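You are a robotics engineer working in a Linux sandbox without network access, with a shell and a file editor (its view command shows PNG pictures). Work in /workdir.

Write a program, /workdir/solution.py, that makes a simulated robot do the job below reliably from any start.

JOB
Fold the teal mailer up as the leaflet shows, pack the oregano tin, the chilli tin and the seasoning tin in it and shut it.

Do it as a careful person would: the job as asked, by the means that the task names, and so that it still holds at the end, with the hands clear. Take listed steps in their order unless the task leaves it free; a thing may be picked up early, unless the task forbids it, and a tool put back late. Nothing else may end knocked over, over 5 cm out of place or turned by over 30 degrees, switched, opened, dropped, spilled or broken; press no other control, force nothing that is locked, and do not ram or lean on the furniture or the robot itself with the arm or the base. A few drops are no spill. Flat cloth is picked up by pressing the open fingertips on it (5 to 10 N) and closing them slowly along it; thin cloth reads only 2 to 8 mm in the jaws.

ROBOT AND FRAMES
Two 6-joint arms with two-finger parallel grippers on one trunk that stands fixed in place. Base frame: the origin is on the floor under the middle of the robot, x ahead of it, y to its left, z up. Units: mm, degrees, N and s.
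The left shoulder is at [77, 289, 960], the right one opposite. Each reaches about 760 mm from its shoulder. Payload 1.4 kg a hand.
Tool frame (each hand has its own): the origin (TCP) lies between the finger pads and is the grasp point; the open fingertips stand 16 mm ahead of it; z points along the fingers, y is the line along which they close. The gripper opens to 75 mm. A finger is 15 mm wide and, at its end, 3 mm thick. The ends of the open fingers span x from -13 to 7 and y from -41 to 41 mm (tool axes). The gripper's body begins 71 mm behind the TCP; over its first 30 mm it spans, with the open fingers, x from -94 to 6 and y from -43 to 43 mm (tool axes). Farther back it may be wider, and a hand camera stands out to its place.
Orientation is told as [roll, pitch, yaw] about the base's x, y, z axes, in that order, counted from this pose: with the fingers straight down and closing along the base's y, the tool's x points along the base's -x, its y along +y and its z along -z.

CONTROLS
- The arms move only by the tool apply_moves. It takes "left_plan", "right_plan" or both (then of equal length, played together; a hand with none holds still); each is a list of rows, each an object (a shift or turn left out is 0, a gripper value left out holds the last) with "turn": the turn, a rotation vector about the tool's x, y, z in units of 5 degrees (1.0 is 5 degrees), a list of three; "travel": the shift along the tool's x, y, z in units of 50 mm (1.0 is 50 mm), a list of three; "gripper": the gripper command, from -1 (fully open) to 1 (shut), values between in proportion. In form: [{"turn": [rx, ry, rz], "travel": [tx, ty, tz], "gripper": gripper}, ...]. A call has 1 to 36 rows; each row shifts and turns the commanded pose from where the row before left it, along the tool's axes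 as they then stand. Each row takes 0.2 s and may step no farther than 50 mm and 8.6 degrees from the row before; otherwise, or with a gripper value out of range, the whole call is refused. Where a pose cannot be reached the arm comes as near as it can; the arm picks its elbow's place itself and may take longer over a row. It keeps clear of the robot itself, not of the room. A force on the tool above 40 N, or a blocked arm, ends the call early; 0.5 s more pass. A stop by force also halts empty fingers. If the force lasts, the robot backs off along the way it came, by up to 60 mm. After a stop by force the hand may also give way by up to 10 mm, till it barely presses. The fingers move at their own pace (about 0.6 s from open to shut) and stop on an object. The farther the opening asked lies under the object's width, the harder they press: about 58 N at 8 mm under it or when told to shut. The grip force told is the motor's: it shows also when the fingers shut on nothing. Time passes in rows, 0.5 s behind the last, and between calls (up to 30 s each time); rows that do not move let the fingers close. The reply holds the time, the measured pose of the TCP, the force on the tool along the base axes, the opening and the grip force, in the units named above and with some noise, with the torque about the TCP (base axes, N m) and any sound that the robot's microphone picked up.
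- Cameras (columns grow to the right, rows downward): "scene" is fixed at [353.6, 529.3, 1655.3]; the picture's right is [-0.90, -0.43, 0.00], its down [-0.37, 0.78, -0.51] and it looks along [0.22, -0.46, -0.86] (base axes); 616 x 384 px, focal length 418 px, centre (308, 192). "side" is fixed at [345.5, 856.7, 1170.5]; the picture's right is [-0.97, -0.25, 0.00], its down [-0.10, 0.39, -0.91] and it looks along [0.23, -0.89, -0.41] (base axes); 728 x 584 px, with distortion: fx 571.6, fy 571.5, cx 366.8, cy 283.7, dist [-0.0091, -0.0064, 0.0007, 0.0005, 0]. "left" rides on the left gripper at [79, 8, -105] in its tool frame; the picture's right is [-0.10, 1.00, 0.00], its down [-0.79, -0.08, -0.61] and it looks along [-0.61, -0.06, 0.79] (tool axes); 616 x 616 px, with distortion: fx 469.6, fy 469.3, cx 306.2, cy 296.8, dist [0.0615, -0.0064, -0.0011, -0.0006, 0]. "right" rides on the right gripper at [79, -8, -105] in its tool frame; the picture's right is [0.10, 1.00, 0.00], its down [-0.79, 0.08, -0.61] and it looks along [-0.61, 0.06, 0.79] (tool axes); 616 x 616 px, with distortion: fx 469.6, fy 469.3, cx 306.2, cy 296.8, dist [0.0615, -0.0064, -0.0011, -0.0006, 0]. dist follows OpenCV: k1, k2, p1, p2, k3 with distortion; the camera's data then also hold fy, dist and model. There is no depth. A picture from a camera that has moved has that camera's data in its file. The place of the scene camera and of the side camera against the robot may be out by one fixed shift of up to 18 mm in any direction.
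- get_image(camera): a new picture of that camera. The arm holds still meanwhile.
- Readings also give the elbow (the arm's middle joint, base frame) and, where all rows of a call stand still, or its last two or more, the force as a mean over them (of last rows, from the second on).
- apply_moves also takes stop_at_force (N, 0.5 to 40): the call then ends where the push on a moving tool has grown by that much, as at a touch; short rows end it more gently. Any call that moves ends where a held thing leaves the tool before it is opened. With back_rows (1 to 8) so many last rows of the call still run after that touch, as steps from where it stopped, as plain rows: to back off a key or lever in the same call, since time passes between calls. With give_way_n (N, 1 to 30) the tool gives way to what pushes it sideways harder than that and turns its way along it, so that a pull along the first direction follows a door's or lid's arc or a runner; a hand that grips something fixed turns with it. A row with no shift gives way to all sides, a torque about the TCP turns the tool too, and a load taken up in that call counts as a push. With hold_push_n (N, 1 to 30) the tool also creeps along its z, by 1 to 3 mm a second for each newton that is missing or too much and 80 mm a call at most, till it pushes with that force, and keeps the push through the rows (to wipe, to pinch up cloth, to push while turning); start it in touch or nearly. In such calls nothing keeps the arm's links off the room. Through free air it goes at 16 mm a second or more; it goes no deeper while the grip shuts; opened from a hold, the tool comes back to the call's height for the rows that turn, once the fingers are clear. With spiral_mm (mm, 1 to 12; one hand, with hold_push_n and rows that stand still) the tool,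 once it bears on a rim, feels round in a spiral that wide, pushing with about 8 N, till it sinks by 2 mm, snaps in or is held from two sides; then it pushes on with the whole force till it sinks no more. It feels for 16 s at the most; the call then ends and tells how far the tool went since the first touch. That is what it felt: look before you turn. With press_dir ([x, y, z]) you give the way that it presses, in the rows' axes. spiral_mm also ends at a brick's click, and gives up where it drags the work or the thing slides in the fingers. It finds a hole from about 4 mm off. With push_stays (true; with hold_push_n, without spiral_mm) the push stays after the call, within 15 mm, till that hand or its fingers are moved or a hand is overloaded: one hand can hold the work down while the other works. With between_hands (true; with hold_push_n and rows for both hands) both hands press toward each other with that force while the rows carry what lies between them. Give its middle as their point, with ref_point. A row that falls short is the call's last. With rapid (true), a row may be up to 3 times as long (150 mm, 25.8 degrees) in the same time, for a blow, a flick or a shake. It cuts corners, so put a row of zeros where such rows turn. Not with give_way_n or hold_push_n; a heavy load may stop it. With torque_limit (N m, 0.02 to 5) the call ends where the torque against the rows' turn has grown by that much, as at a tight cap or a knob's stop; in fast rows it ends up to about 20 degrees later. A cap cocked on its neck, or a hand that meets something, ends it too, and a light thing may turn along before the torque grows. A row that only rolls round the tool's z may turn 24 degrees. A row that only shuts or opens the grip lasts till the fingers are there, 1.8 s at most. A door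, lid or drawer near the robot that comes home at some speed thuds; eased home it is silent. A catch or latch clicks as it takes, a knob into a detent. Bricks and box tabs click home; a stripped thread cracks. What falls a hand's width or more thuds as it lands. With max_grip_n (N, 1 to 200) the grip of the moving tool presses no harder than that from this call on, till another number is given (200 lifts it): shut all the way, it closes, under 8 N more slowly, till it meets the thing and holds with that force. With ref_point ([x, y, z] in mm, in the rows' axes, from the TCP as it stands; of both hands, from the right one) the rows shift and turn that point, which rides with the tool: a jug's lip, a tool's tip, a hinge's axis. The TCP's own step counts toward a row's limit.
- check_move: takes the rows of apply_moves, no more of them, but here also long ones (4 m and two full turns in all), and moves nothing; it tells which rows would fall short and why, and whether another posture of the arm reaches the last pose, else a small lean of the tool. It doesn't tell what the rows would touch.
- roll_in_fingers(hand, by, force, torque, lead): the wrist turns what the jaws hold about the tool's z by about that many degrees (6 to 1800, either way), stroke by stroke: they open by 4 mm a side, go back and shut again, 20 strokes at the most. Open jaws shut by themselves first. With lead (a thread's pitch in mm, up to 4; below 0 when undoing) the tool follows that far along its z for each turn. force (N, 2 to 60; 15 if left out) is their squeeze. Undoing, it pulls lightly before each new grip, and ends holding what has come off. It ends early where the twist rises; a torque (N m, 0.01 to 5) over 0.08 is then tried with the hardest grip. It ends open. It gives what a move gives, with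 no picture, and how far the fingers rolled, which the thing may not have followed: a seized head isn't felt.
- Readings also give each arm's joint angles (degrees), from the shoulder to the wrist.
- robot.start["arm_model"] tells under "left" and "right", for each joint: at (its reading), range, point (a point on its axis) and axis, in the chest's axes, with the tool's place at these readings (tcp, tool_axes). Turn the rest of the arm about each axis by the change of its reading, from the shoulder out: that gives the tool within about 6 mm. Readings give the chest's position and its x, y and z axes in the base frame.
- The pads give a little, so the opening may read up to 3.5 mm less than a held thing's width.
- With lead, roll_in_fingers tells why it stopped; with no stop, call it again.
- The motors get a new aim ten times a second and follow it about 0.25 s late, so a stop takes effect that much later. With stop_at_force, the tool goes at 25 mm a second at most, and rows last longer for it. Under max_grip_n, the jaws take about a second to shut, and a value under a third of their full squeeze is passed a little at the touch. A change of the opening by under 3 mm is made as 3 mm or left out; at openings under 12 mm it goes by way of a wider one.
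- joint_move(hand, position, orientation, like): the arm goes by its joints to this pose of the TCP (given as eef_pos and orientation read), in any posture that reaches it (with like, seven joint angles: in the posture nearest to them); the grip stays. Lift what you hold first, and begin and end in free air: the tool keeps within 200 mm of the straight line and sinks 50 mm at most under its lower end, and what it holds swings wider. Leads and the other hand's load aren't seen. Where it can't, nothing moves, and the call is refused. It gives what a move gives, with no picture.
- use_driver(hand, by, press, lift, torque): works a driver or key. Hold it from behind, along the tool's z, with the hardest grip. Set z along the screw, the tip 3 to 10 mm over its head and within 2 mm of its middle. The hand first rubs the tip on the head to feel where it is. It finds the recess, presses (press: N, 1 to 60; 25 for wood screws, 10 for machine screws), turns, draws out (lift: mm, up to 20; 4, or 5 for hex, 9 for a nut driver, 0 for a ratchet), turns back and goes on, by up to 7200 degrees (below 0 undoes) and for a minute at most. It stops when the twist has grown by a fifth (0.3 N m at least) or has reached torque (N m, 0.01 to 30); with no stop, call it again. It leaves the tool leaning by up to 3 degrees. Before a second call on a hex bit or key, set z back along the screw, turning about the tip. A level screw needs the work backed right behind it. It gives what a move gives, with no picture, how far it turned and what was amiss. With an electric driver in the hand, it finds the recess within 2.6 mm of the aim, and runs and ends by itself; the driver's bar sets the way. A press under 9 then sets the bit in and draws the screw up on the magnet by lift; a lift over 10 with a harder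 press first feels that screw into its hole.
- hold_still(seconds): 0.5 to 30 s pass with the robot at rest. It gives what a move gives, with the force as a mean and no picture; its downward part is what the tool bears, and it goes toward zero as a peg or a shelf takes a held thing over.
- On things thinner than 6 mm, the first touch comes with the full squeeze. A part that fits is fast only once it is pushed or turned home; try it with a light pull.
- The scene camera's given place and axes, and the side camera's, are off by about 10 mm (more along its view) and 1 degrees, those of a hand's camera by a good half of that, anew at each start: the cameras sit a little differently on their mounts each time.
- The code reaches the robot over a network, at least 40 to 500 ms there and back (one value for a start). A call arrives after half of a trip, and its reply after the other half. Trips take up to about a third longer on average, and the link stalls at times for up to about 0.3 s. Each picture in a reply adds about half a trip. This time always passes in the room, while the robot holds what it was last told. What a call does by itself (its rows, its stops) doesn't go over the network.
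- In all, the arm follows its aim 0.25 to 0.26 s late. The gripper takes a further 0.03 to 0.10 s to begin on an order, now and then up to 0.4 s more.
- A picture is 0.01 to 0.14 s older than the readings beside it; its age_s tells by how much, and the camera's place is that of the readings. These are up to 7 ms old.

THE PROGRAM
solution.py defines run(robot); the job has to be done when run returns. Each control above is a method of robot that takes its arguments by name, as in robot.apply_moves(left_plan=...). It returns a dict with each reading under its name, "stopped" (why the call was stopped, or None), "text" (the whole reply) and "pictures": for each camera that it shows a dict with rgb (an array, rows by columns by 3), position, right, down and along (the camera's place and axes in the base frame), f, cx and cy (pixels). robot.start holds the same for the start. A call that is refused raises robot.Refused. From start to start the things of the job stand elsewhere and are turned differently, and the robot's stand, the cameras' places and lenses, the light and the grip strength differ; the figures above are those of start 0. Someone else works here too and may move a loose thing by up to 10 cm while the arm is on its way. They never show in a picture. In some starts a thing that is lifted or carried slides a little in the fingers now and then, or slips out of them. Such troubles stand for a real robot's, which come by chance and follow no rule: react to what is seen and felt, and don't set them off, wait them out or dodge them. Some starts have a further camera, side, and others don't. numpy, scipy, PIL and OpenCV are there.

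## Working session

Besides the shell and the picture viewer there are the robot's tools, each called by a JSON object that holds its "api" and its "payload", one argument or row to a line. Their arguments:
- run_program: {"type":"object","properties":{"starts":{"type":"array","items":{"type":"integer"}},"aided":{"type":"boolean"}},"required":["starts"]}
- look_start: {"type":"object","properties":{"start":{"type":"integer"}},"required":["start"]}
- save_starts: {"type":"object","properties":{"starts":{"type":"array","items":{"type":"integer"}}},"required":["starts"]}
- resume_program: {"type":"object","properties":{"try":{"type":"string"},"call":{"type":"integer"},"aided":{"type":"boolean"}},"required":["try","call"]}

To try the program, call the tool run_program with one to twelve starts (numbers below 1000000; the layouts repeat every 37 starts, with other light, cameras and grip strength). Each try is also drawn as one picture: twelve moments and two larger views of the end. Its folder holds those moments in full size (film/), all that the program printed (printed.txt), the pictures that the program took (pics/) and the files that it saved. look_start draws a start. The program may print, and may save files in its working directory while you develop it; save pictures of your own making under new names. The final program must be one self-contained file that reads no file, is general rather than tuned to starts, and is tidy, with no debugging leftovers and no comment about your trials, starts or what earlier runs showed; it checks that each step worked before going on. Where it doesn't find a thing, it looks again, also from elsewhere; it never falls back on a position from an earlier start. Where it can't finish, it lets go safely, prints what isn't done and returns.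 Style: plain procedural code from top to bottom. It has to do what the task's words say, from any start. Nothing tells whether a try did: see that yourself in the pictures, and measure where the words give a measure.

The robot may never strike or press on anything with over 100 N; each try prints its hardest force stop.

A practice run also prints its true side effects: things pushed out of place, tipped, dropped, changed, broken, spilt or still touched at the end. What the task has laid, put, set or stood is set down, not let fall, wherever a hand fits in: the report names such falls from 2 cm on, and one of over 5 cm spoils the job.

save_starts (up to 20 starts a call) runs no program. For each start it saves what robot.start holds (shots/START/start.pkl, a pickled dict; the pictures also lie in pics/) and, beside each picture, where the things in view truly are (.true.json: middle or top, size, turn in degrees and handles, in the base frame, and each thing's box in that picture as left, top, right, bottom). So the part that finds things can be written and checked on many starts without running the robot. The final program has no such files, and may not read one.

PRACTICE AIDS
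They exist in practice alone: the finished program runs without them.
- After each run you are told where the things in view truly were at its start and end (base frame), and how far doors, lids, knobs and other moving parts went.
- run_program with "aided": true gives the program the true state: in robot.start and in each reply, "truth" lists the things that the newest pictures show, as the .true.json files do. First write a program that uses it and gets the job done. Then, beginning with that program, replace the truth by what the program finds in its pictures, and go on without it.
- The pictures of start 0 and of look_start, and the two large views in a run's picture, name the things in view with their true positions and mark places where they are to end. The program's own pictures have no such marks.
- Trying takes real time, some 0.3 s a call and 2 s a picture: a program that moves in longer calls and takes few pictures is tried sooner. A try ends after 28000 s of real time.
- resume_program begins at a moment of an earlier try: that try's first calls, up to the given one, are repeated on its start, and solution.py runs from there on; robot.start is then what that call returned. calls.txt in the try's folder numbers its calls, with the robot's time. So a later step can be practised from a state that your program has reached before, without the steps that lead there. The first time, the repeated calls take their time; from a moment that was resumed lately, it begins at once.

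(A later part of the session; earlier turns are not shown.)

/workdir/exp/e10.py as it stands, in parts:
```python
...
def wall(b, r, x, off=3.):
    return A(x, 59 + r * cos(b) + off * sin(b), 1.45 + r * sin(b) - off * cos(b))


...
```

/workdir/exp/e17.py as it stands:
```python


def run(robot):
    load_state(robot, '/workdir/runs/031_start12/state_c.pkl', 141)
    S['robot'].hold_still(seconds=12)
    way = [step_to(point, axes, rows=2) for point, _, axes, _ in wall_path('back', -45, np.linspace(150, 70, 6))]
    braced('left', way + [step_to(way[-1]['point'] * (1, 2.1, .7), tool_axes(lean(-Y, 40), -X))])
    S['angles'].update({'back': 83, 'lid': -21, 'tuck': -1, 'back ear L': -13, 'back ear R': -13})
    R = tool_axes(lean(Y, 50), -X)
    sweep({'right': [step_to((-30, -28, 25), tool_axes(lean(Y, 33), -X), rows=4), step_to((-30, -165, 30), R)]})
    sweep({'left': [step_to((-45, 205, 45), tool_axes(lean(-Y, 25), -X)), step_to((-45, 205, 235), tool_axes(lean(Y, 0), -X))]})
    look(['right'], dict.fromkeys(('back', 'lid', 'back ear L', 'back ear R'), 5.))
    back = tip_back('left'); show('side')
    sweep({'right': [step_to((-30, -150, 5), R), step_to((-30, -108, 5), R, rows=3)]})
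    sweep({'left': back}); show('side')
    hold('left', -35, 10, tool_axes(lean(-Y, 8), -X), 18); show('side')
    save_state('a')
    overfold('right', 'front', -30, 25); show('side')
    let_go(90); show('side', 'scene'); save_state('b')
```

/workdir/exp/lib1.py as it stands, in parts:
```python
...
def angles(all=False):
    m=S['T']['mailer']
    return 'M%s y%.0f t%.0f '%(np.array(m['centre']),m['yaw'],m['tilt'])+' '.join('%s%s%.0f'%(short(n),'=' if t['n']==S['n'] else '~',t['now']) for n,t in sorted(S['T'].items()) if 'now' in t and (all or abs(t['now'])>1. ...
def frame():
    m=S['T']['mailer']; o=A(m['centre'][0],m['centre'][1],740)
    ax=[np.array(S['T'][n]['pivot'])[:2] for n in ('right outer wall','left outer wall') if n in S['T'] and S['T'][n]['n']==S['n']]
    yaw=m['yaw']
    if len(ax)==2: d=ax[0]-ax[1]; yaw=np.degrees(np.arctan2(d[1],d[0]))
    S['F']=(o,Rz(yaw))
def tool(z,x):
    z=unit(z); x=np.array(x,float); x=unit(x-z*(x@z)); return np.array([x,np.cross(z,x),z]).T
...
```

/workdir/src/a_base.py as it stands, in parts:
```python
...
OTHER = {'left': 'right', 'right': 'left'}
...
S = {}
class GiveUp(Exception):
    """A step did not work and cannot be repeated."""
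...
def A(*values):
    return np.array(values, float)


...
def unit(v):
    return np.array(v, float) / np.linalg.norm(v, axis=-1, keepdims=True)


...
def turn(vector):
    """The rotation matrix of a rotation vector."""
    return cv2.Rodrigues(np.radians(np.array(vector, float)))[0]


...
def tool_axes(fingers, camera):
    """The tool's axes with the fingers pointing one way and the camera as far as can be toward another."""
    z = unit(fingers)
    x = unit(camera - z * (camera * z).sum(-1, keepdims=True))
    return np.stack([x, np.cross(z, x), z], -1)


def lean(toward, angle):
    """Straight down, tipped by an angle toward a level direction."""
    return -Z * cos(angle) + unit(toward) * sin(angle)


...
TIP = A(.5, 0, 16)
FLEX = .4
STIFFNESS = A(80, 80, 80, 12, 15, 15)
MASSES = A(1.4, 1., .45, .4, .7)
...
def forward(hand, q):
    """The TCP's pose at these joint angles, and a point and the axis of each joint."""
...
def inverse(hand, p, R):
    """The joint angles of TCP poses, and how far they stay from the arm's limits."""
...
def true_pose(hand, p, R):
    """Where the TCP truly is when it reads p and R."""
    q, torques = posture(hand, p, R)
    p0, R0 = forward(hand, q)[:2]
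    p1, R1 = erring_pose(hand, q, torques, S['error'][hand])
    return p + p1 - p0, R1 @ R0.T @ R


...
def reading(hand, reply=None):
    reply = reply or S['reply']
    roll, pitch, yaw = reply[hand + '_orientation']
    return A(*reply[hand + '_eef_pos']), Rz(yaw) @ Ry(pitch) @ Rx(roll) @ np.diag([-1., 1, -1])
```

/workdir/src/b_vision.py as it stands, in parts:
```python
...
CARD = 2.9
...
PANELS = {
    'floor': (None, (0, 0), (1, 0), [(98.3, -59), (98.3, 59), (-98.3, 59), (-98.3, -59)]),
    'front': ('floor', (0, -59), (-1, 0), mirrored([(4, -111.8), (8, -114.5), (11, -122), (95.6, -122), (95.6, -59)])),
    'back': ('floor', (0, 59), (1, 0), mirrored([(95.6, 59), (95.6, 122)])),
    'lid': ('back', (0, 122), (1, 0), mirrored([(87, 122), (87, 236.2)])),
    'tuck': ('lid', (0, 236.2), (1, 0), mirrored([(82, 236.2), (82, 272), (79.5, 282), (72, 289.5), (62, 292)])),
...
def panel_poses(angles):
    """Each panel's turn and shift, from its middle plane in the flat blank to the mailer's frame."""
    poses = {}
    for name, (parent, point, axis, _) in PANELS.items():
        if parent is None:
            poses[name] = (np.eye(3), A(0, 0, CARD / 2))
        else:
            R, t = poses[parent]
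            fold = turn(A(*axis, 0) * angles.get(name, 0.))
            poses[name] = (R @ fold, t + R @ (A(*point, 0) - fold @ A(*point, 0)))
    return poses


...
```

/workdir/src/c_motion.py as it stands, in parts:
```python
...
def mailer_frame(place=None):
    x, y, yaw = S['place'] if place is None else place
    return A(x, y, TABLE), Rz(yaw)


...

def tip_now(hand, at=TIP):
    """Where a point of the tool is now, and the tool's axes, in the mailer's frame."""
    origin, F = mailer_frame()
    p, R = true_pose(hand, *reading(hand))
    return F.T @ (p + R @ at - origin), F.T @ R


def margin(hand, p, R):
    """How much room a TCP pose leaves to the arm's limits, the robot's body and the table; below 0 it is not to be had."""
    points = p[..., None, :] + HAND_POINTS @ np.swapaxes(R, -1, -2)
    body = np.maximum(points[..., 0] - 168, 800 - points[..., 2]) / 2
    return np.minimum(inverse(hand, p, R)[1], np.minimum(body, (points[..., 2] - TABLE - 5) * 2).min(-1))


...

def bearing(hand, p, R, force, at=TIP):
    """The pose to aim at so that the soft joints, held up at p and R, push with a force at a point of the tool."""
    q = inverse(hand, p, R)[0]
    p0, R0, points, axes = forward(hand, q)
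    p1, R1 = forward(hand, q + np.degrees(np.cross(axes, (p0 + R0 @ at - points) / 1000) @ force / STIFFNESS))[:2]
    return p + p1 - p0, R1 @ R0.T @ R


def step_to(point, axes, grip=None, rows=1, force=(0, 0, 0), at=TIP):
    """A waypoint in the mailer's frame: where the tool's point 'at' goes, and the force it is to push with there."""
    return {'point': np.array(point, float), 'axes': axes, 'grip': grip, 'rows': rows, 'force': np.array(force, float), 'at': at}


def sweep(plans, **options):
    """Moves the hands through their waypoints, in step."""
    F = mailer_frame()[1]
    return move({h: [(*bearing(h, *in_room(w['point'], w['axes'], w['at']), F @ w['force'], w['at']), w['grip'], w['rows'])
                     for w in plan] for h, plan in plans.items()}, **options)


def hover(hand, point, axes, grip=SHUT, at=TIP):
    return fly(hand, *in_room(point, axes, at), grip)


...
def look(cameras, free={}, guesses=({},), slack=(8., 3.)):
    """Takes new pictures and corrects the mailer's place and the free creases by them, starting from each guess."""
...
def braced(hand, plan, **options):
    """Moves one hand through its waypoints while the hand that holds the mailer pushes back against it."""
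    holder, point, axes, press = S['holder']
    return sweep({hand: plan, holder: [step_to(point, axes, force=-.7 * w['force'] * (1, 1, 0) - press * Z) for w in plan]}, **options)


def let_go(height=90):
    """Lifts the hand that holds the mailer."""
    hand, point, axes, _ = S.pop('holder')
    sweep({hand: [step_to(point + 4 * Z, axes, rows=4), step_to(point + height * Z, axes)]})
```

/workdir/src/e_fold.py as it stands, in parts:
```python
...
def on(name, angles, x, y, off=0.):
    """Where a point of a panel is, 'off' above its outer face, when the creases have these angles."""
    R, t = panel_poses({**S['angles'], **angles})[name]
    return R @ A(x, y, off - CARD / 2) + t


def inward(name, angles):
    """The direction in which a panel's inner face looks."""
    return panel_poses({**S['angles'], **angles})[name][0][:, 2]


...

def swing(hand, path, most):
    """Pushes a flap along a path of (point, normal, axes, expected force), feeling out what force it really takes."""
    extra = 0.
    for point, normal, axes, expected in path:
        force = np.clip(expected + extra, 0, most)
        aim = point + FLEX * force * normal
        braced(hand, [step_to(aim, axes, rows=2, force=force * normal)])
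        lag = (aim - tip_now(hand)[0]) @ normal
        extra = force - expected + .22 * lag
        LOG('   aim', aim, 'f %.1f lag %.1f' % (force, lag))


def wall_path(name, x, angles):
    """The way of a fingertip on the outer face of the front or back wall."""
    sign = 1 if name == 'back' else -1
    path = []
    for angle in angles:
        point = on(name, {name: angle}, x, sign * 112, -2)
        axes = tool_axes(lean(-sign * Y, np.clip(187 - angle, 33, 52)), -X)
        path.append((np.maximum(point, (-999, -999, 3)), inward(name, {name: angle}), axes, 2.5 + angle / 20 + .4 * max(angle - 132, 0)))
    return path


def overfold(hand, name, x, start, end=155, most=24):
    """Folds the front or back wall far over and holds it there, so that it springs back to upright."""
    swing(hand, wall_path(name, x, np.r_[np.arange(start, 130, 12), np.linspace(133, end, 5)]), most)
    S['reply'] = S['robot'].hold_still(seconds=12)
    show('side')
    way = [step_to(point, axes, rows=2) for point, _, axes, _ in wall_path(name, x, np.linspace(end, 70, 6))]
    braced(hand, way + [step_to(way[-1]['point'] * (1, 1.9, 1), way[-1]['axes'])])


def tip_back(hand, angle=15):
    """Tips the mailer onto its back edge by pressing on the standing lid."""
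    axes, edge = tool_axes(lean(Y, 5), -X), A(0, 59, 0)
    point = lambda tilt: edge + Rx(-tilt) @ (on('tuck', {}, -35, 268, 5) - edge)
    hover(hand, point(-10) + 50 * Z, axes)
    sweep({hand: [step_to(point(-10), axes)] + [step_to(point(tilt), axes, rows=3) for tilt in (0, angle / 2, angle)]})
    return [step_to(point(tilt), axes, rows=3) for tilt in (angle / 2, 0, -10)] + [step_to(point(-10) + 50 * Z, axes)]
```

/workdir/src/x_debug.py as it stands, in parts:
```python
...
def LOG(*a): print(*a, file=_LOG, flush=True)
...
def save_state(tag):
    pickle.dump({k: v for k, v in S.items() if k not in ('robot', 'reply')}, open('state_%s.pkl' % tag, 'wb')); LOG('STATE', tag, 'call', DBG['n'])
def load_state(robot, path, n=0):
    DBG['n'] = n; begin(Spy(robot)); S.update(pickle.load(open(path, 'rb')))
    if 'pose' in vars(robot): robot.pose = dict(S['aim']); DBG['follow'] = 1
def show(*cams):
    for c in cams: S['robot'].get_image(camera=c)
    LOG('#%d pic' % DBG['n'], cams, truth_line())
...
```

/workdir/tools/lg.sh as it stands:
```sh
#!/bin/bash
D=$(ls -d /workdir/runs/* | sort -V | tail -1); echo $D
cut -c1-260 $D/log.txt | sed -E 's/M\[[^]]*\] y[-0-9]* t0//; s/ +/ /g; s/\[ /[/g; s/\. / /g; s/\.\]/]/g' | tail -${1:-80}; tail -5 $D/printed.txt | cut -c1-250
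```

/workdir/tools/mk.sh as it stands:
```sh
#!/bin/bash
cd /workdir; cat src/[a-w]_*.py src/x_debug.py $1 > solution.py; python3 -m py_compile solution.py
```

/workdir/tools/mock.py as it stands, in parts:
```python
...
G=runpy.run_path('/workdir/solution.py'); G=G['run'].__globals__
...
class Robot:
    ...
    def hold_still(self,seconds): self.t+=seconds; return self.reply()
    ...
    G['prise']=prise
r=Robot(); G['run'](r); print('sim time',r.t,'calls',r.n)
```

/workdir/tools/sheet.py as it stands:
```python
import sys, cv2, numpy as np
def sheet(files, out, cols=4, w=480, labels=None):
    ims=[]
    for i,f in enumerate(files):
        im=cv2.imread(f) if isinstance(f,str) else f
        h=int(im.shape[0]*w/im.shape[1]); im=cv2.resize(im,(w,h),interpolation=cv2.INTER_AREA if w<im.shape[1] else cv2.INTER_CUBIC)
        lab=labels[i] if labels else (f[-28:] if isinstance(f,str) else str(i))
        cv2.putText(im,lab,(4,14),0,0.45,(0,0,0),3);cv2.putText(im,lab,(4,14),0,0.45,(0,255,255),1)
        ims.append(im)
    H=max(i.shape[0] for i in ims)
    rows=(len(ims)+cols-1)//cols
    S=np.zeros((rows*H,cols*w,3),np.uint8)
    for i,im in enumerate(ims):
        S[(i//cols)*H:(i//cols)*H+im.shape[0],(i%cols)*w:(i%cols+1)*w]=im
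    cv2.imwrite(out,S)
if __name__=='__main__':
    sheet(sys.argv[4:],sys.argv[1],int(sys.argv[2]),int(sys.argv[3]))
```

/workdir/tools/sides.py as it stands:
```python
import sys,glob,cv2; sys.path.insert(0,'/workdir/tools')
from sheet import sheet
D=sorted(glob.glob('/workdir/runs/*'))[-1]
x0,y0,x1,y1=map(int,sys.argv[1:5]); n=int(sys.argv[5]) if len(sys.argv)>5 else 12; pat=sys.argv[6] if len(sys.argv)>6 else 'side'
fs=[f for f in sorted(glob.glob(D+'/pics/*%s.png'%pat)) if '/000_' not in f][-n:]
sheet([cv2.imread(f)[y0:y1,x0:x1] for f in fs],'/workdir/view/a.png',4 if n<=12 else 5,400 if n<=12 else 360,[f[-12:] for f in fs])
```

View /workdir/view/a.png

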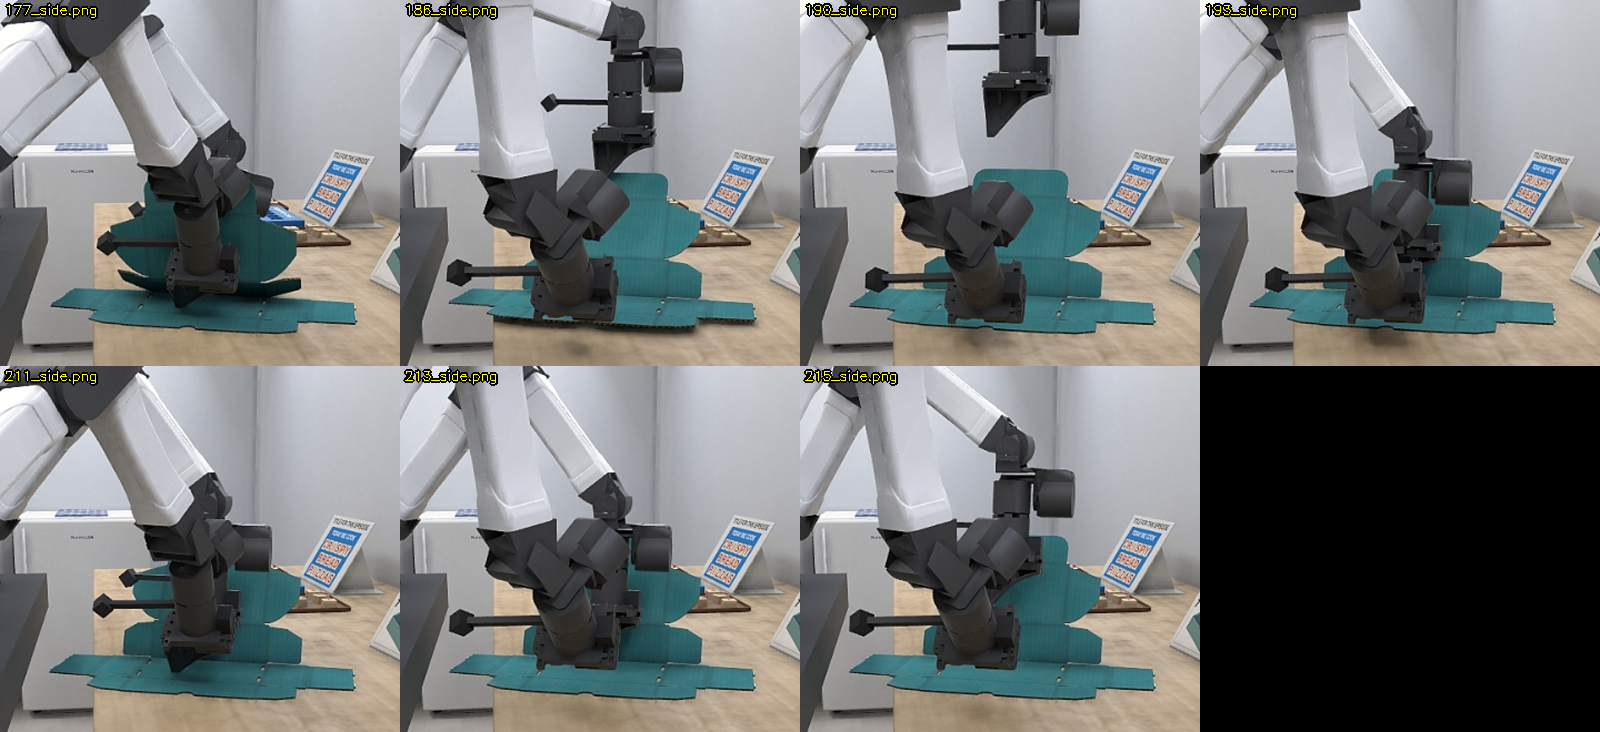

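```bash
cd /workdir
python3 - <<'E'
s=open('/workdir/src/b_vision.py').read()
old=s[s.index("    poses = {}\n    for name, (parent"):s.index("    return poses\n")]
new='''    poses = {None: (np.eye(3), A(0, 0, CARD / 2))}
    for name, (parent, point, axis, _) in PANELS.items():
        R, t = poses[parent]
        fold = turn(A(*axis, 0) * angles.get(name, 0.))
        poses[name] = (R @ fold, t + R @ (A(*point, 0) - fold @ A(*point, 0)))
    del poses[None]
'''
s=s.replace(old,new).replace("'floor': (None, (0, 0), (1, 0),","'floor': (None, (0, 59), (-1, 0),")
open('/workdir/src/b_vision.py','w').write(s)
s=open('/workdir/src/e_fold.py').read()
i=s.index('def tip_back')
s=s[:i]+'''def tip_back(hand):
    """Tips the mailer onto its back edge by pressing on the standing lid, until the other hand sees its front in the air."""
    axes, start = tool_axes(lean(Y, 5), -X), dict(S['angles'])
    point = lambda swung: on('tuck', {**start, 'floor': swung}, -35, 268, 5)
    hover(hand, point(-10) + 50 * Z, axes)
    sweep({hand: [step_to(point(-10), axes)]})
    swung = 0
    for more in (21, 6, 6, 6):
        sweep({hand: [step_to(point(angle), axes, rows=2) for angle in np.arange(swung, swung + more + 1, 3)]})
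        swung += more
        guesses = [{'floor': tilt, 'back': start['back'] - swung + tilt} for tilt in np.arange(0, swung, 4.)]
        look([OTHER[hand]], {'floor': 3., 'back': 5., 'lid': 3.}, guesses, (4., 1.5))
        if S['angles'].get('floor', 0) > 7:
            return [step_to(point(angle), axes, rows=2) for angle in np.arange(swung, -11, -5)] + [step_to(point(-10) + 50 * Z, axes)]
    raise GiveUp('the front wall does not come off the table')
'''
s=s.replace("    braced(hand, way + [step_to(way[-1]['point'] * (1, 1.9, 1), way[-1]['axes'])])","    braced(hand, way + [step_to(way[-1]['point'] * (1, 2.1, .7), tool_axes(lean(way[-1]['axes'][1, 2] * Y, 40), -X))])")
open('/workdir/src/e_fold.py','w').write(s)
s=open('/workdir/exp/e17.py').read()
s=s.replace("    sweep({'left': back}); show('side')","    sweep({'left': back}); show('side'); S['angles']['floor'] = 0")
open('/workdir/exp/e17.py','w').write(s)
s=open('/workdir/tools/mock.py').read()
s=s.replace("r=Robot();","""if 'tip_back' in G:
    _t=G['tip_back']
    def tip_back(*a):
        l=G['look']; G['look']=lambda *a,**k: (l(*a,**k),G['S']['angles'].update(floor=10))[0]; out=_t(*a); G['look']=l; return out
    G['tip_back']=tip_back
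r=Robot();""")
open('/workdir/tools/mock.py','w').write(s)
E
tools/mk.sh exp/e17.py; python3 tools/mock.py 12
```

```text
sim time 67.39999999999998 calls 35
```

{"api": "resume_program", "payload": {
  "try": "runs/031_start12",
  "call": 141,
  "aided": true
}}

```text
start 12: the program ran to its end; ended at 371 s after 37 calls; force stops 0; side effects: none; picture: runs/035_start12/film.png
truly, at the start (base frame, mm): teal mailer middle [379.0, 58.0, 741.0], turned -66.0 degrees; oregano tin middle [316.0, -319.0, 753.0], turned -66.0 degrees; teal mailer inside top [383.0, 60.0, 743.0], turned -66.0 degrees; chilli tin middle [390.0, -296.0, 753.0], turned -83.0 degrees; seasoning tin middle [465.0, -273.0, 753.0], turned -69.0 degrees; teal mailer front wall middle [297.0, 21.0, 741.0], turned to 0.0 degrees (shut 90.0, open 0.0); teal mailer left front ear middle [248.0, 132.0, 741.0], turned to -0.0 degrees (shut 90.0, open 0.0); teal mailer left outer wall middle [326.0, 177.0, 741.0], turned to -0.0 degrees (shut 90.0, open 0.0); teal mailer right front ear middle [348.0, -89.0, 741.0], turned to -0.0 degrees (shut 90.0, open 0.0); teal mailer left wall top middle [312.0, 209.0, 741.0], turned to 0.0 degrees (shut 90.0, open 0.0); narrow packing tray middle [390.0, -296.0, 745.0], turned -73.0 degrees; teal mailer right outer wall middle [433.0, -60.0, 741.0], turned to -0.0 degrees (shut 90.0, open 0.0); teal mailer back wall middle [462.0, 96.0, 741.0], turned to -0.0 degrees (shut 90.0, open 0.0); teal mailer left inner wall middle [297.0, 240.0, 741.0], turned to 0.0 degrees (shut 90.0, open 0.0); teal mailer left back ear middle [411.0, 206.0, 741.0], turned to 0.0 degrees (shut 90.0, open 0.0); teal mailer right wall top middle [447.0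, -92.0, 741.0], turned to 0.0 degrees (shut 90.0, open 0.0)
truly, at the end (base frame, mm): teal mailer middle [411.0, 142.0, 741.0], turned -19.0 degrees; oregano tin middle [316.0, -319.0, 753.0], turned -66.0 degrees; teal mailer inside top [413.0, 146.0, 743.0], turned -19.0 degrees; chilli tin middle [390.0, -296.0, 753.0], turned -83.0 degrees; seasoning tin middle [465.0, -273.0, 753.0], turned -69.0 degrees; teal mailer back wall middle [434.0, 208.0, 772.0], turned to 71.4 degrees (shut 90.0, open 0.0); teal mailer front wall middle [384.0, 62.0, 760.0], turned to 36.1 degrees (shut 90.0, open 0.0); teal mailer lid middle [448.0, 251.0, 846.0], turned to -20.5 degrees (shut 90.0, open 0.0); teal mailer left back ear middle [320.0, 250.0, 769.0], turned to -10.4 degrees (shut 90.0, open 0.0); teal mailer left lid wing middle [344.0, 287.0, 846.0], turned to -0.0 degrees (shut 90.0, open 0.0); teal mailer left outer wall middle [288.0, 184.0, 742.0], turned to 0.8 degrees (shut 90.0, open 0.0); teal mailer left front ear middle [270.0, 102.0, 759.0], turned to 0.0 degrees (shut 90.0, open 0.0); teal mailer left wall top middle [255.0, 195.0, 742.0], turned to -0.0 degrees (shut 90.0, open 0.0); teal mailer tuck flap middle [466.0, 303.0, 912.0], turned to -1.4 degrees (shut 90.0, open 0.0); teal mailer right lid wing middle [553.0, 217.0, 846.0], turned to -0.0 degrees (shut 90.0, open 0.0); teal mailer right back ear middle [549.0, 173.0, 769.0], turned to -10.7 degrees (shut 90.0, open 0.0)
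truly, parts that move: teal mailer front wall turns from 90 (shut) to 0 (open) degrees: 0 at the start, 0 to 71.3 on the way, 36.1 at the end; teal mailer left front ear turns from 90 (shut) to 0 (open) degrees: -0 at the start, -0 to -0 on the way, 0 at the end; teal mailer left outer wall turns from 90 (shut) to 0 (open) degrees: -0 at the start, -0 to 0.8 on the way, 0.8 at the end; teal mailer right front ear turns from 90 (shut) to 0 (open) degrees: -0 at the start, -0 to -0 on the way, 0 at the end; teal mailer left wall top turns from 90 (shut) to 0 (open) degrees: 0 at the start, 0 to 0 on the way, -0 at the end; teal mailer right outer wall turns from 90 (shut) to 0 (open) degrees: -0 at the start, -0 to 0.1 on the way, 0.1 at the end; teal mailer back wall turns from 90 (shut) to 0 (open) degrees: -0 at the start, -0 to 146.9 on the way, 71.4 at the end; teal mailer left inner wall turns from 90 (shut) to 0 (open) degrees: 0 at the start, 0 to 0 on the way, -0 at the end
```

```bash
cd /workdir; sed -i 's/tail -${1:-80}/grep -v " pic " | tr "\\n" "@" | sed "s,@ aim, aim,g" | tr "@" "\\n" | tail -${1:-80}/' tools/lg.sh; tools/lg.sh 70 | sed 's/beL[~=]-13//; s/beR[~=]-13//; s/lid=-20//' | sed -n 7,30p; python3 tools/sides.py 200 100 560 370 7
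```

```text
#148 t314 L[-36.9 96.2 199.3] F[6 1 2] w0 | back=82    
#149 t319 L[-35.5 197.2 154.4] F[-4 -3 -0] w0 | M[411 142 751] y-19 t9 back=72 beL=-10   
#150 look 66/68 moved [-0.3 0.4 -0.2] sd [3.2 2.7 0.5] floor=9(0.5) back=71(1.9) (2.0) | M[411 142 751] y-19 t9 back=72 beL=-10  lid=-20
#152 t322 R[-29.7 -107.2 9.1] F[-1 -3 2] w0 | M[411 142 751] y-19 t9 back=72 beL~-10   
#153 t326 L[-35.6 96.7 252.1] F[-4 1 -3] w0 | M[411 143 750] y-19 t8 back=72 beL~-10   
#155 t329 L[-34.7 14 60 ] F[1 1 3] w0 | M[412 143 750] y-19 t8 back=72 beL=-10 beR=-11  
#156 t331 L[-35.2 12.3 -1.1] F[-2 0 15] w0 | back=71 beL=-10 beR~-11 front=13  
STATE a call 157
#158 t333 L[-35.1 11.4 -0.8] F[-1 3 18] w0 R[-27 -112.5 16.3] F[-1 -2 -0] w0 | back=71 beL=-10 beR~-11 front=20   aim [-30 -107.9 22.1] f 3.8 lag 7.2
#159 t334 L[-35 10.6 -0.6] F[1 3 17] w0 R[-29.2 -102 35.5] F[-1 -2 -6] w0 | back=71 beL=-10 beR~-11 front=38   aim [-30 -102 32.5] f 5.9 lag -2.4
#160 t336 L[-35 10.4 -0.8] F[-1 3 16] w0 R[-28.8 -92.8 45 ] F[1 -1 -5] w0 | back=71 beL=-10 beR~-11 front=50   aim [-30 -94.6 40.8] f 6.0 lag -4.1
#161 t337 L[-34.9 10.4 -0.8] F[1 3 18] w0 R[-29 -83.4 51.1] F[-1 -3 -4] w0 | back=71 beL=-10 beR~-11 front=61   aim [-30 -85.7 47.2] f 5.7 lag -3.9
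#162 t338 L[-34.9 10.3 -0.7] F[1 3 16] w0 R[-29.2 -73.6 55.7] F[-1 -4 -1] w0 | back=71 beL=-10 beR~-11 front=71   aim [-30 -75.7 51.8] f 5.4 lag -3.1
#163 t339 L[-35 10.2 -0.7] F[-1 3 16] w0 R[-29.2 -51.2 72.9] F[-0 -1 0] w0 | back=71 beL=-10 beR~-11 front=36   aim [-30 -64.9 54.1] f 5.4 lag -15.3
#164 t341 L[-34.9 11.1 -0.8] F[2 1 18] w0 R[-28.8 -48 66.9] F[-3 -7 3] w0 | back=71 beL=-10 beR~-11 front=36   aim [-30 -54.9 54.3] f 2.6 lag -5.3
#165 t342 L[-34.8 11.4 -0.9] F[-0 1 16] w0 R[-29.6 -41 58.9] F[-1 -2 1] w0 | back=71 beL=-10 beR~-11 front=36   aim [-30 -44.2 52.4] f 2.0 lag -1.0
#166 t343 L[-34.9 11.3 -0.9] F[-1 2 18] w0 R[-30.3 -31.6 52.6] F[-3 -6 3] w0 | back=71 beL=-10 beR~-11 front=36   aim [-30 -33.8 48.2] f 2.4 lag 0.4
#167 t345 L[-34.9 11.2 -1 ] F[1 2 17] w0 R[-31.5 -26 40.1] F[-2 -3 2] w0 | back=71 beL=-10 beR~-11 front=36   aim [-30 -24.4 41.6] f 3.5 lag 0.2
#168 t346 L[-34.7 10.6 -0.9] F[1 3 17] w0 R[-32.1 -23.7 30.1] F[-2 -5 2] w0 | back=71 beL=-10 beR~-11 front=36   aim [-30 -20 37.4] f 6.0 lag -2.9
#169 t347 L[-34.9 10.3 -0.9] F[2 4 18] w0 R[-33.2 -23.8 17.5] F[-2 -6 2] w0 | back=71 beL=-10 beR~-11 front=36   aim [-30 -16.3 32.9] f 7.8 lag -8.1
#170 t348 L[-34.8 10.4 -0.8] F[0 3 16] w0 R[-35.9 -24.4 7.3] F[-3 -8 2] w0 | back=71 beL=-10 beR~-11 front=36   aim [-30 -13.4 28.4] f 8.5 lag -12.6
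#171 t350 L[-34.7 10.8 -0.7] F[3 2 15] w0 R[-34.8 -25.9 1.3] F[-4 -8 3] w0 | back=71 beL=-10 beR~-11 front=36   aim [-30 -11 24] f 8.2 lag -14.3
#174 t367 L[-35 12.3 -0.8] F[-1 -0 16] w0 R[-33.3 -168.9 34.6] F[3 2 -5] w0 | back=71 beL=-10 beR=-11 front=36  
#176 t370 L[-37.3 10.3 85.5] F[-2 -0 -2] w0 | back=71 beL=-10 beR=-11 front=36  
```

View /workdir/view/a.png

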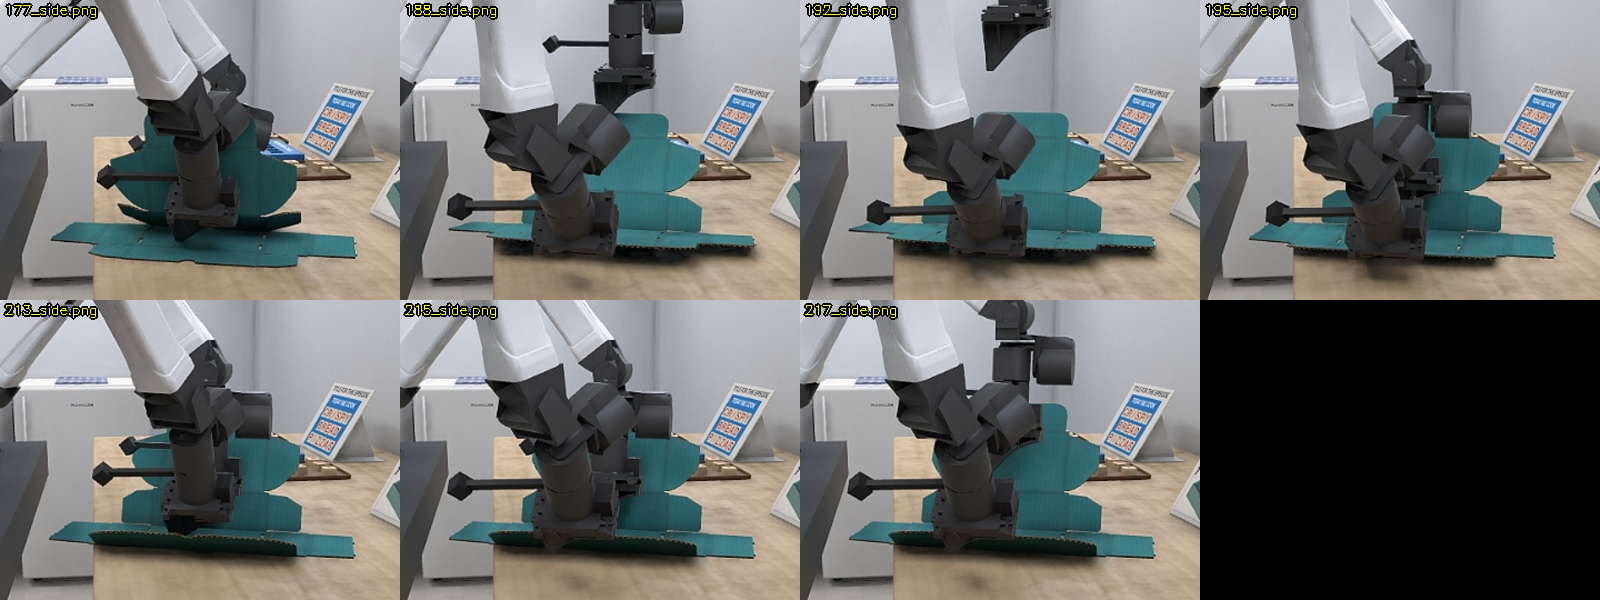

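```bash
cd /workdir; python3 - <<'E'
s=open('/workdir/src/a_base.py').read()
s=s.replace("FLEX = .4\n","")
open('/workdir/src/a_base.py','w').write(s)
s=open('/workdir/src/c_motion.py').read()
old=s[s.index('def bearing'):s.index('def step_to')]
new='''def bearing(hand, p, R, force, at=TIP, motors=True):
    """The pose to aim at so that the soft arm, held up at p and R, pushes with a force at a point of the tool."""
    q = inverse(hand, p, R)[0]
    p0, R0, points, axes = forward(hand, q)
    give = S['error'][hand][12:18].clip(0) + motors * np.degrees(1 / STIFFNESS)
    p1, R1 = forward(hand, q + np.cross(axes, (p0 + R0 @ at - points) / 1000) @ force * give)[:2]
    return p + p1 - p0, R1 @ R0.T @ R


'''
s=s.replace(old,new)
old=s[s.index('def tip_now'):s.index('def margin')]
new='''def tip_now(hand, at=TIP, force=(0, 0, 0)):
    """Where a point of the tool is now while it pushes with a force, and the tool's axes, in the mailer's frame."""
    origin, F = mailer_frame()
    p, R = bearing(hand, *true_pose(hand, *reading(hand)), -F @ force, at, False)
    return F.T @ (p + R @ at - origin), F.T @ R


'''
s=s.replace(old,new)
open('/workdir/src/c_motion.py','w').write(s)
s=open('/workdir/src/e_fold.py').read()
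old=s[s.index('def swing'):s.index('def wall_path')]
new='''def swing(hand, path, most):
    """Pushes a flap through waypoints, correcting force and aim by how the fingertip keeps up."""
    extra, shift = 0., np.zeros(3)
    for w in path:
        expected, normal = np.linalg.norm(w['force']), unit(w['force'])
        force = np.clip(expected + extra, 0, most)
        braced(hand, [{**w, 'point': w['point'] + shift, 'force': force * normal}])
        miss = w['point'] - tip_now(hand, w['at'], force * normal)[0]
        extra = force - expected + .18 * miss @ normal
        shift = np.clip(shift + .5 * (miss - miss @ normal * normal), -9, 9)
        LOG('   aim', w['point'], 'f %.1f lag %.1f' % (force, miss @ normal), miss)


'''
s=s.replace(old,new)
old=s[s.index('def wall_path'):s.index('def tip_back')]
new='''def wall_path(name, x, angles, load=1.):
    """The way of a fingertip on the outer face of the front or back wall."""
    sign, reach = (1, 110) if name == 'back' else (-1, 106)
    return [step_to(np.maximum(on(name, {name: angle}, x, sign * reach, -2), (-999, -999, 4)),
                    tool_axes(lean(-sign * Y, np.interp(angle, (50, 80, 110, 135, 155), (52, 42, 50, 50, 33))), -X), rows=2,
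                    force=load * (2.3 + angle / 21 + .4 * max(angle - 132, 0)) * inward(name, {name: angle})) for angle in angles]


def overfold(hand, name, x, start, end=155, most=24):
    """Folds the front or back wall far over and holds it there, so that it springs back to upright."""
    swing(hand, wall_path(name, x, np.r_[np.arange(start, 128, 11), np.linspace(133, end, 6)]), most)
    S['reply'] = S['robot'].hold_still(seconds=12)
    show('side')
    way = wall_path(name, x, np.linspace(end, 70, 6), 0)
    braced(hand, way + [step_to(way[-1]['point'] * (1, 2.1, .8), way[-1]['axes'])])


'''
s=s.replace(old,new)
open('/workdir/src/e_fold.py','w').write(s)
E
cat > exp/e18.py <<'E'


def run(robot):
    load_state(robot, '/workdir/runs/035_start12/state_a.pkl', 157)
    overfold('right', 'front', -30, 20); show('side')
    let_go(90); show('side', 'scene'); save_state('b')
E
tools/mk.sh exp/e18.py; python3 tools/mock.py 12
```

```text
sim time 32.400000000000006 calls 22
```

{"api": "resume_program", "payload": {
  "try": "runs/035_start12",
  "call": 157,
  "aided": true
}}

```text
start 12: the program ran to its end; ended at 374 s after 23 calls; force stops 0; side effects: none; picture: runs/036_start12/film.png
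truly, at the start (base frame, mm): teal mailer middle [379.0, 58.0, 741.0], turned -66.0 degrees; oregano tin middle [316.0, -319.0, 753.0], turned -66.0 degrees; teal mailer inside top [383.0, 60.0, 743.0], turned -66.0 degrees; chilli tin middle [390.0, -296.0, 753.0], turned -83.0 degrees; seasoning tin middle [465.0, -273.0, 753.0], turned -69.0 degrees; teal mailer front wall middle [297.0, 21.0, 741.0], turned to 0.0 degrees (shut 90.0, open 0.0); teal mailer left front ear middle [248.0, 132.0, 741.0], turned to -0.0 degrees (shut 90.0, open 0.0); teal mailer left outer wall middle [326.0, 177.0, 741.0], turned to -0.0 degrees (shut 90.0, open 0.0); teal mailer right front ear middle [348.0, -89.0, 741.0], turned to -0.0 degrees (shut 90.0, open 0.0); teal mailer left wall top middle [312.0, 209.0, 741.0], turned to 0.0 degrees (shut 90.0, open 0.0); narrow packing tray middle [390.0, -296.0, 745.0], turned -73.0 degrees; teal mailer right outer wall middle [433.0, -60.0, 741.0], turned to -0.0 degrees (shut 90.0, open 0.0); teal mailer back wall middle [462.0, 96.0, 741.0], turned to -0.0 degrees (shut 90.0, open 0.0); teal mailer left inner wall middle [297.0, 240.0, 741.0], turned to 0.0 degrees (shut 90.0, open 0.0); teal mailer left back ear middle [411.0, 206.0, 741.0], turned to 0.0 degrees (shut 90.0, open 0.0); teal mailer right wall top middle [447.0, -92.0, 741.0], turned to 0.0 degrees (shut 90.0, open 0.0)
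truly, at the end (base frame, mm): teal mailer middle [412.0, 143.0, 741.0], turned -18.0 degrees; oregano tin middle [316.0, -319.0, 753.0], turned -66.0 degrees; teal mailer inside top [413.0, 147.0, 743.0], turned -18.0 degrees; chilli tin middle [390.0, -296.0, 753.0], turned -83.0 degrees; seasoning tin middle [465.0, -273.0, 753.0], turned -69.0 degrees; teal mailer back wall middle [434.0, 208.0, 772.0], turned to 71.5 degrees (shut 90.0, open 0.0); teal mailer front wall middle [392.0, 84.0, 773.0], turned to 84.8 degrees (shut 90.0, open 0.0); teal mailer lid middle [448.0, 252.0, 846.0], turned to -20.5 degrees (shut 90.0, open 0.0); teal mailer left back ear middle [321.0, 250.0, 769.0], turned to -10.4 degrees (shut 90.0, open 0.0); teal mailer left lid wing middle [344.0, 287.0, 846.0], turned to -0.0 degrees (shut 90.0, open 0.0); teal mailer left front ear middle [277.0, 120.0, 771.0], turned to -6.0 degrees (shut 90.0, open 0.0); teal mailer left outer wall middle [289.0, 184.0, 742.0], turned to 0.1 degrees (shut 90.0, open 0.0); teal mailer left wall top middle [256.0, 195.0, 742.0], turned to -0.0 degrees (shut 90.0, open 0.0); teal mailer tuck flap middle [466.0, 303.0, 912.0], turned to -1.4 degrees (shut 90.0, open 0.0); teal mailer right lid wing middle [553.0, 217.0, 846.0], turned to -0.0 degrees (shut 90.0, open 0.0); teal mailer right back ear middle [550.0, 174.0, 769.0], turned to -10.7 degrees (shut 90.0, open 0.0)
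truly, parts that move: teal mailer front wall turns from 90 (shut) to 0 (open) degrees: 0 at the start, 0 to 142.3 on the way, 84.8 at the end; teal mailer left front ear turns from 90 (shut) to 0 (open) degrees: -0 at the start, -16.9 to -0 on the way, -6 at the end; teal mailer left outer wall turns from 90 (shut) to 0 (open) degrees: -0 at the start, -0 to 0.8 on the way, 0.1 at the end; teal mailer right front ear turns from 90 (shut) to 0 (open) degrees: -0 at the start, -16.9 to -0 on the way, -16.9 at the end; teal mailer left wall top turns from 90 (shut) to 0 (open) degrees: 0 at the start, 0 to 0 on the way, -0 at the end; teal mailer right outer wall turns from 90 (shut) to 0 (open) degrees: -0 at the start, -0 to 0.1 on the way, 0 at the end; teal mailer back wall turns from 90 (shut) to 0 (open) degrees: -0 at the start, -0 to 146.9 on the way, 71.5 at the end; teal mailer left inner wall turns from 90 (shut) to 0 (open) degrees: 0 at the start, 0 to 0 on the way, -0 at the end
```

```bash
cd /workdir; tools/lg.sh 70 | sed -E 's/be[LR][~=]-1[01]//g; s/lid=-20//; s/back=71//; s/L\[[^]]*\] F\[[^]]*\] w0//'
```

```text
/workdir/runs/036_start12
#158 t333  R[-28.7 -111 7.5] F[0 0 -8] w0 |   front=13   aim [-30 -104.3 14.3] f 3.3 lag 11.6 [-0.1 8.7 9.2]
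#159 t334  R[-27.8 -104.1 23 ] F[-1 -11 -6] w0 | back=72  front=28   aim [-30 -101.1 22.7] f 5.9 lag 7.4 [0 7 4.4]
#160 t336  R[-26.9 -80.4 48.8] F[-0 -3 -9] w0 | back=72  front=62   aim [-30 -96.2 30.3] f 7.7 lag -16.1 [-0.4 -10.9 -11.8]
#161 t337  R[-27.5 -78 50.2] F[-1 -4 -3] w0 | back=72  front=66   aim [-30 -90 36.9] f 5.4 lag -12.1 [-0.5 -8.6 -8.8]
#162 t338  R[-28 -71.5 52.5] F[-0 -4 -1] w0 | back=72  front=72   aim [-30 -82.7 42.2] f 3.7 lag -11.0 [-0.5 -8.6 -7.5]
#163 t339  R[-28.4 -67.6 50.5] F[2 -2 -0] w0 | back=72  front=76   aim [-30 -74.5 46 ] f 2.2 lag -5.8 [-0.7 -5.2 -3 ]
#164 t341  R[-29.1 -65 46.1] F[-2 -6 2] w0 | back=72  front=78   aim [-30 -65.7 48.1] f 1.7 lag 0.7 [-0.3 0.5 3 ]
#165 t342  R[-29.4 -58 43.6] F[0 -4 2] w0 | back=72  front=85   aim [-30 -56.7 48.5] f 2.4 lag 1.9 [0.2 2.6 6.1]
#166 t343  R[-29.7 -49 43.4] F[1 -5 2] w0 | back=72  front=96   aim [-30 -47.8 47.2] f 3.2 lag 0.8 [0.4 2.4 5 ]
#167 t344  R[-33.4 -44.4 36.8] F[-0 -6 4] w0 | back=72  front=104   aim [-30 -39.2 44.2] f 3.9 lag 1.4 [4 6.1 8.2]
#168 t346  R[-32.3 -32.7 33.8] F[-0 -5 3] w0 | back=72  front=121   aim [-30 -29.5 38.2] f 5.2 lag -0.4 [2.7 3.4 4.2]
#169 t347  R[-32.8 -28.8 30.7] F[-3 -9 4] w0 | back=72  front=128   aim [-30 -26.7 35.8] f 7.1 lag -2.0 [3.3 2.1 4.7]
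#170 t348  R[-32.6 -25.2 28.1] F[-1 -4 2] w0 | back=72  front=134   aim [-30 -24.2 33.2] f 8.7 lag -2.9 [3 0.8 4.4]
#171 t349  R[-32.5 -24.9 26.2] F[-3 -7 7] w0 | back=72  feL=-3 feR=-3 front=136   aim [-30 -21.9 30.5] f 10.2 lag -1.2 [3.1 2.9 3.4]
#172 t351  R[-32.6 -23.9 24.4] F[-2 -8 7] w0 | back=72  feL=-7 feR=-7 front=139   aim [-30 -19.7 27.5] f 11.9 lag 0.2 [3.3 3.7 1.9]
#173 t352  R[-32.8 -22.7 21.8] F[-3 -10 11] w0 | back=72  feL=-15 feR=-15 front=142   aim [-30 -17.9 24.4] f 13.9 lag 0.8 [3.5 4.3 1.1]
#176 t370  R[-30.7 -164.2 34.4] F[3 5 -4] w0 | back=72   feL=-6 feR~-17 front=85  
#178 t372  | back=72   feL=-6 feR~-17 front=85  
STATE b call 180
```

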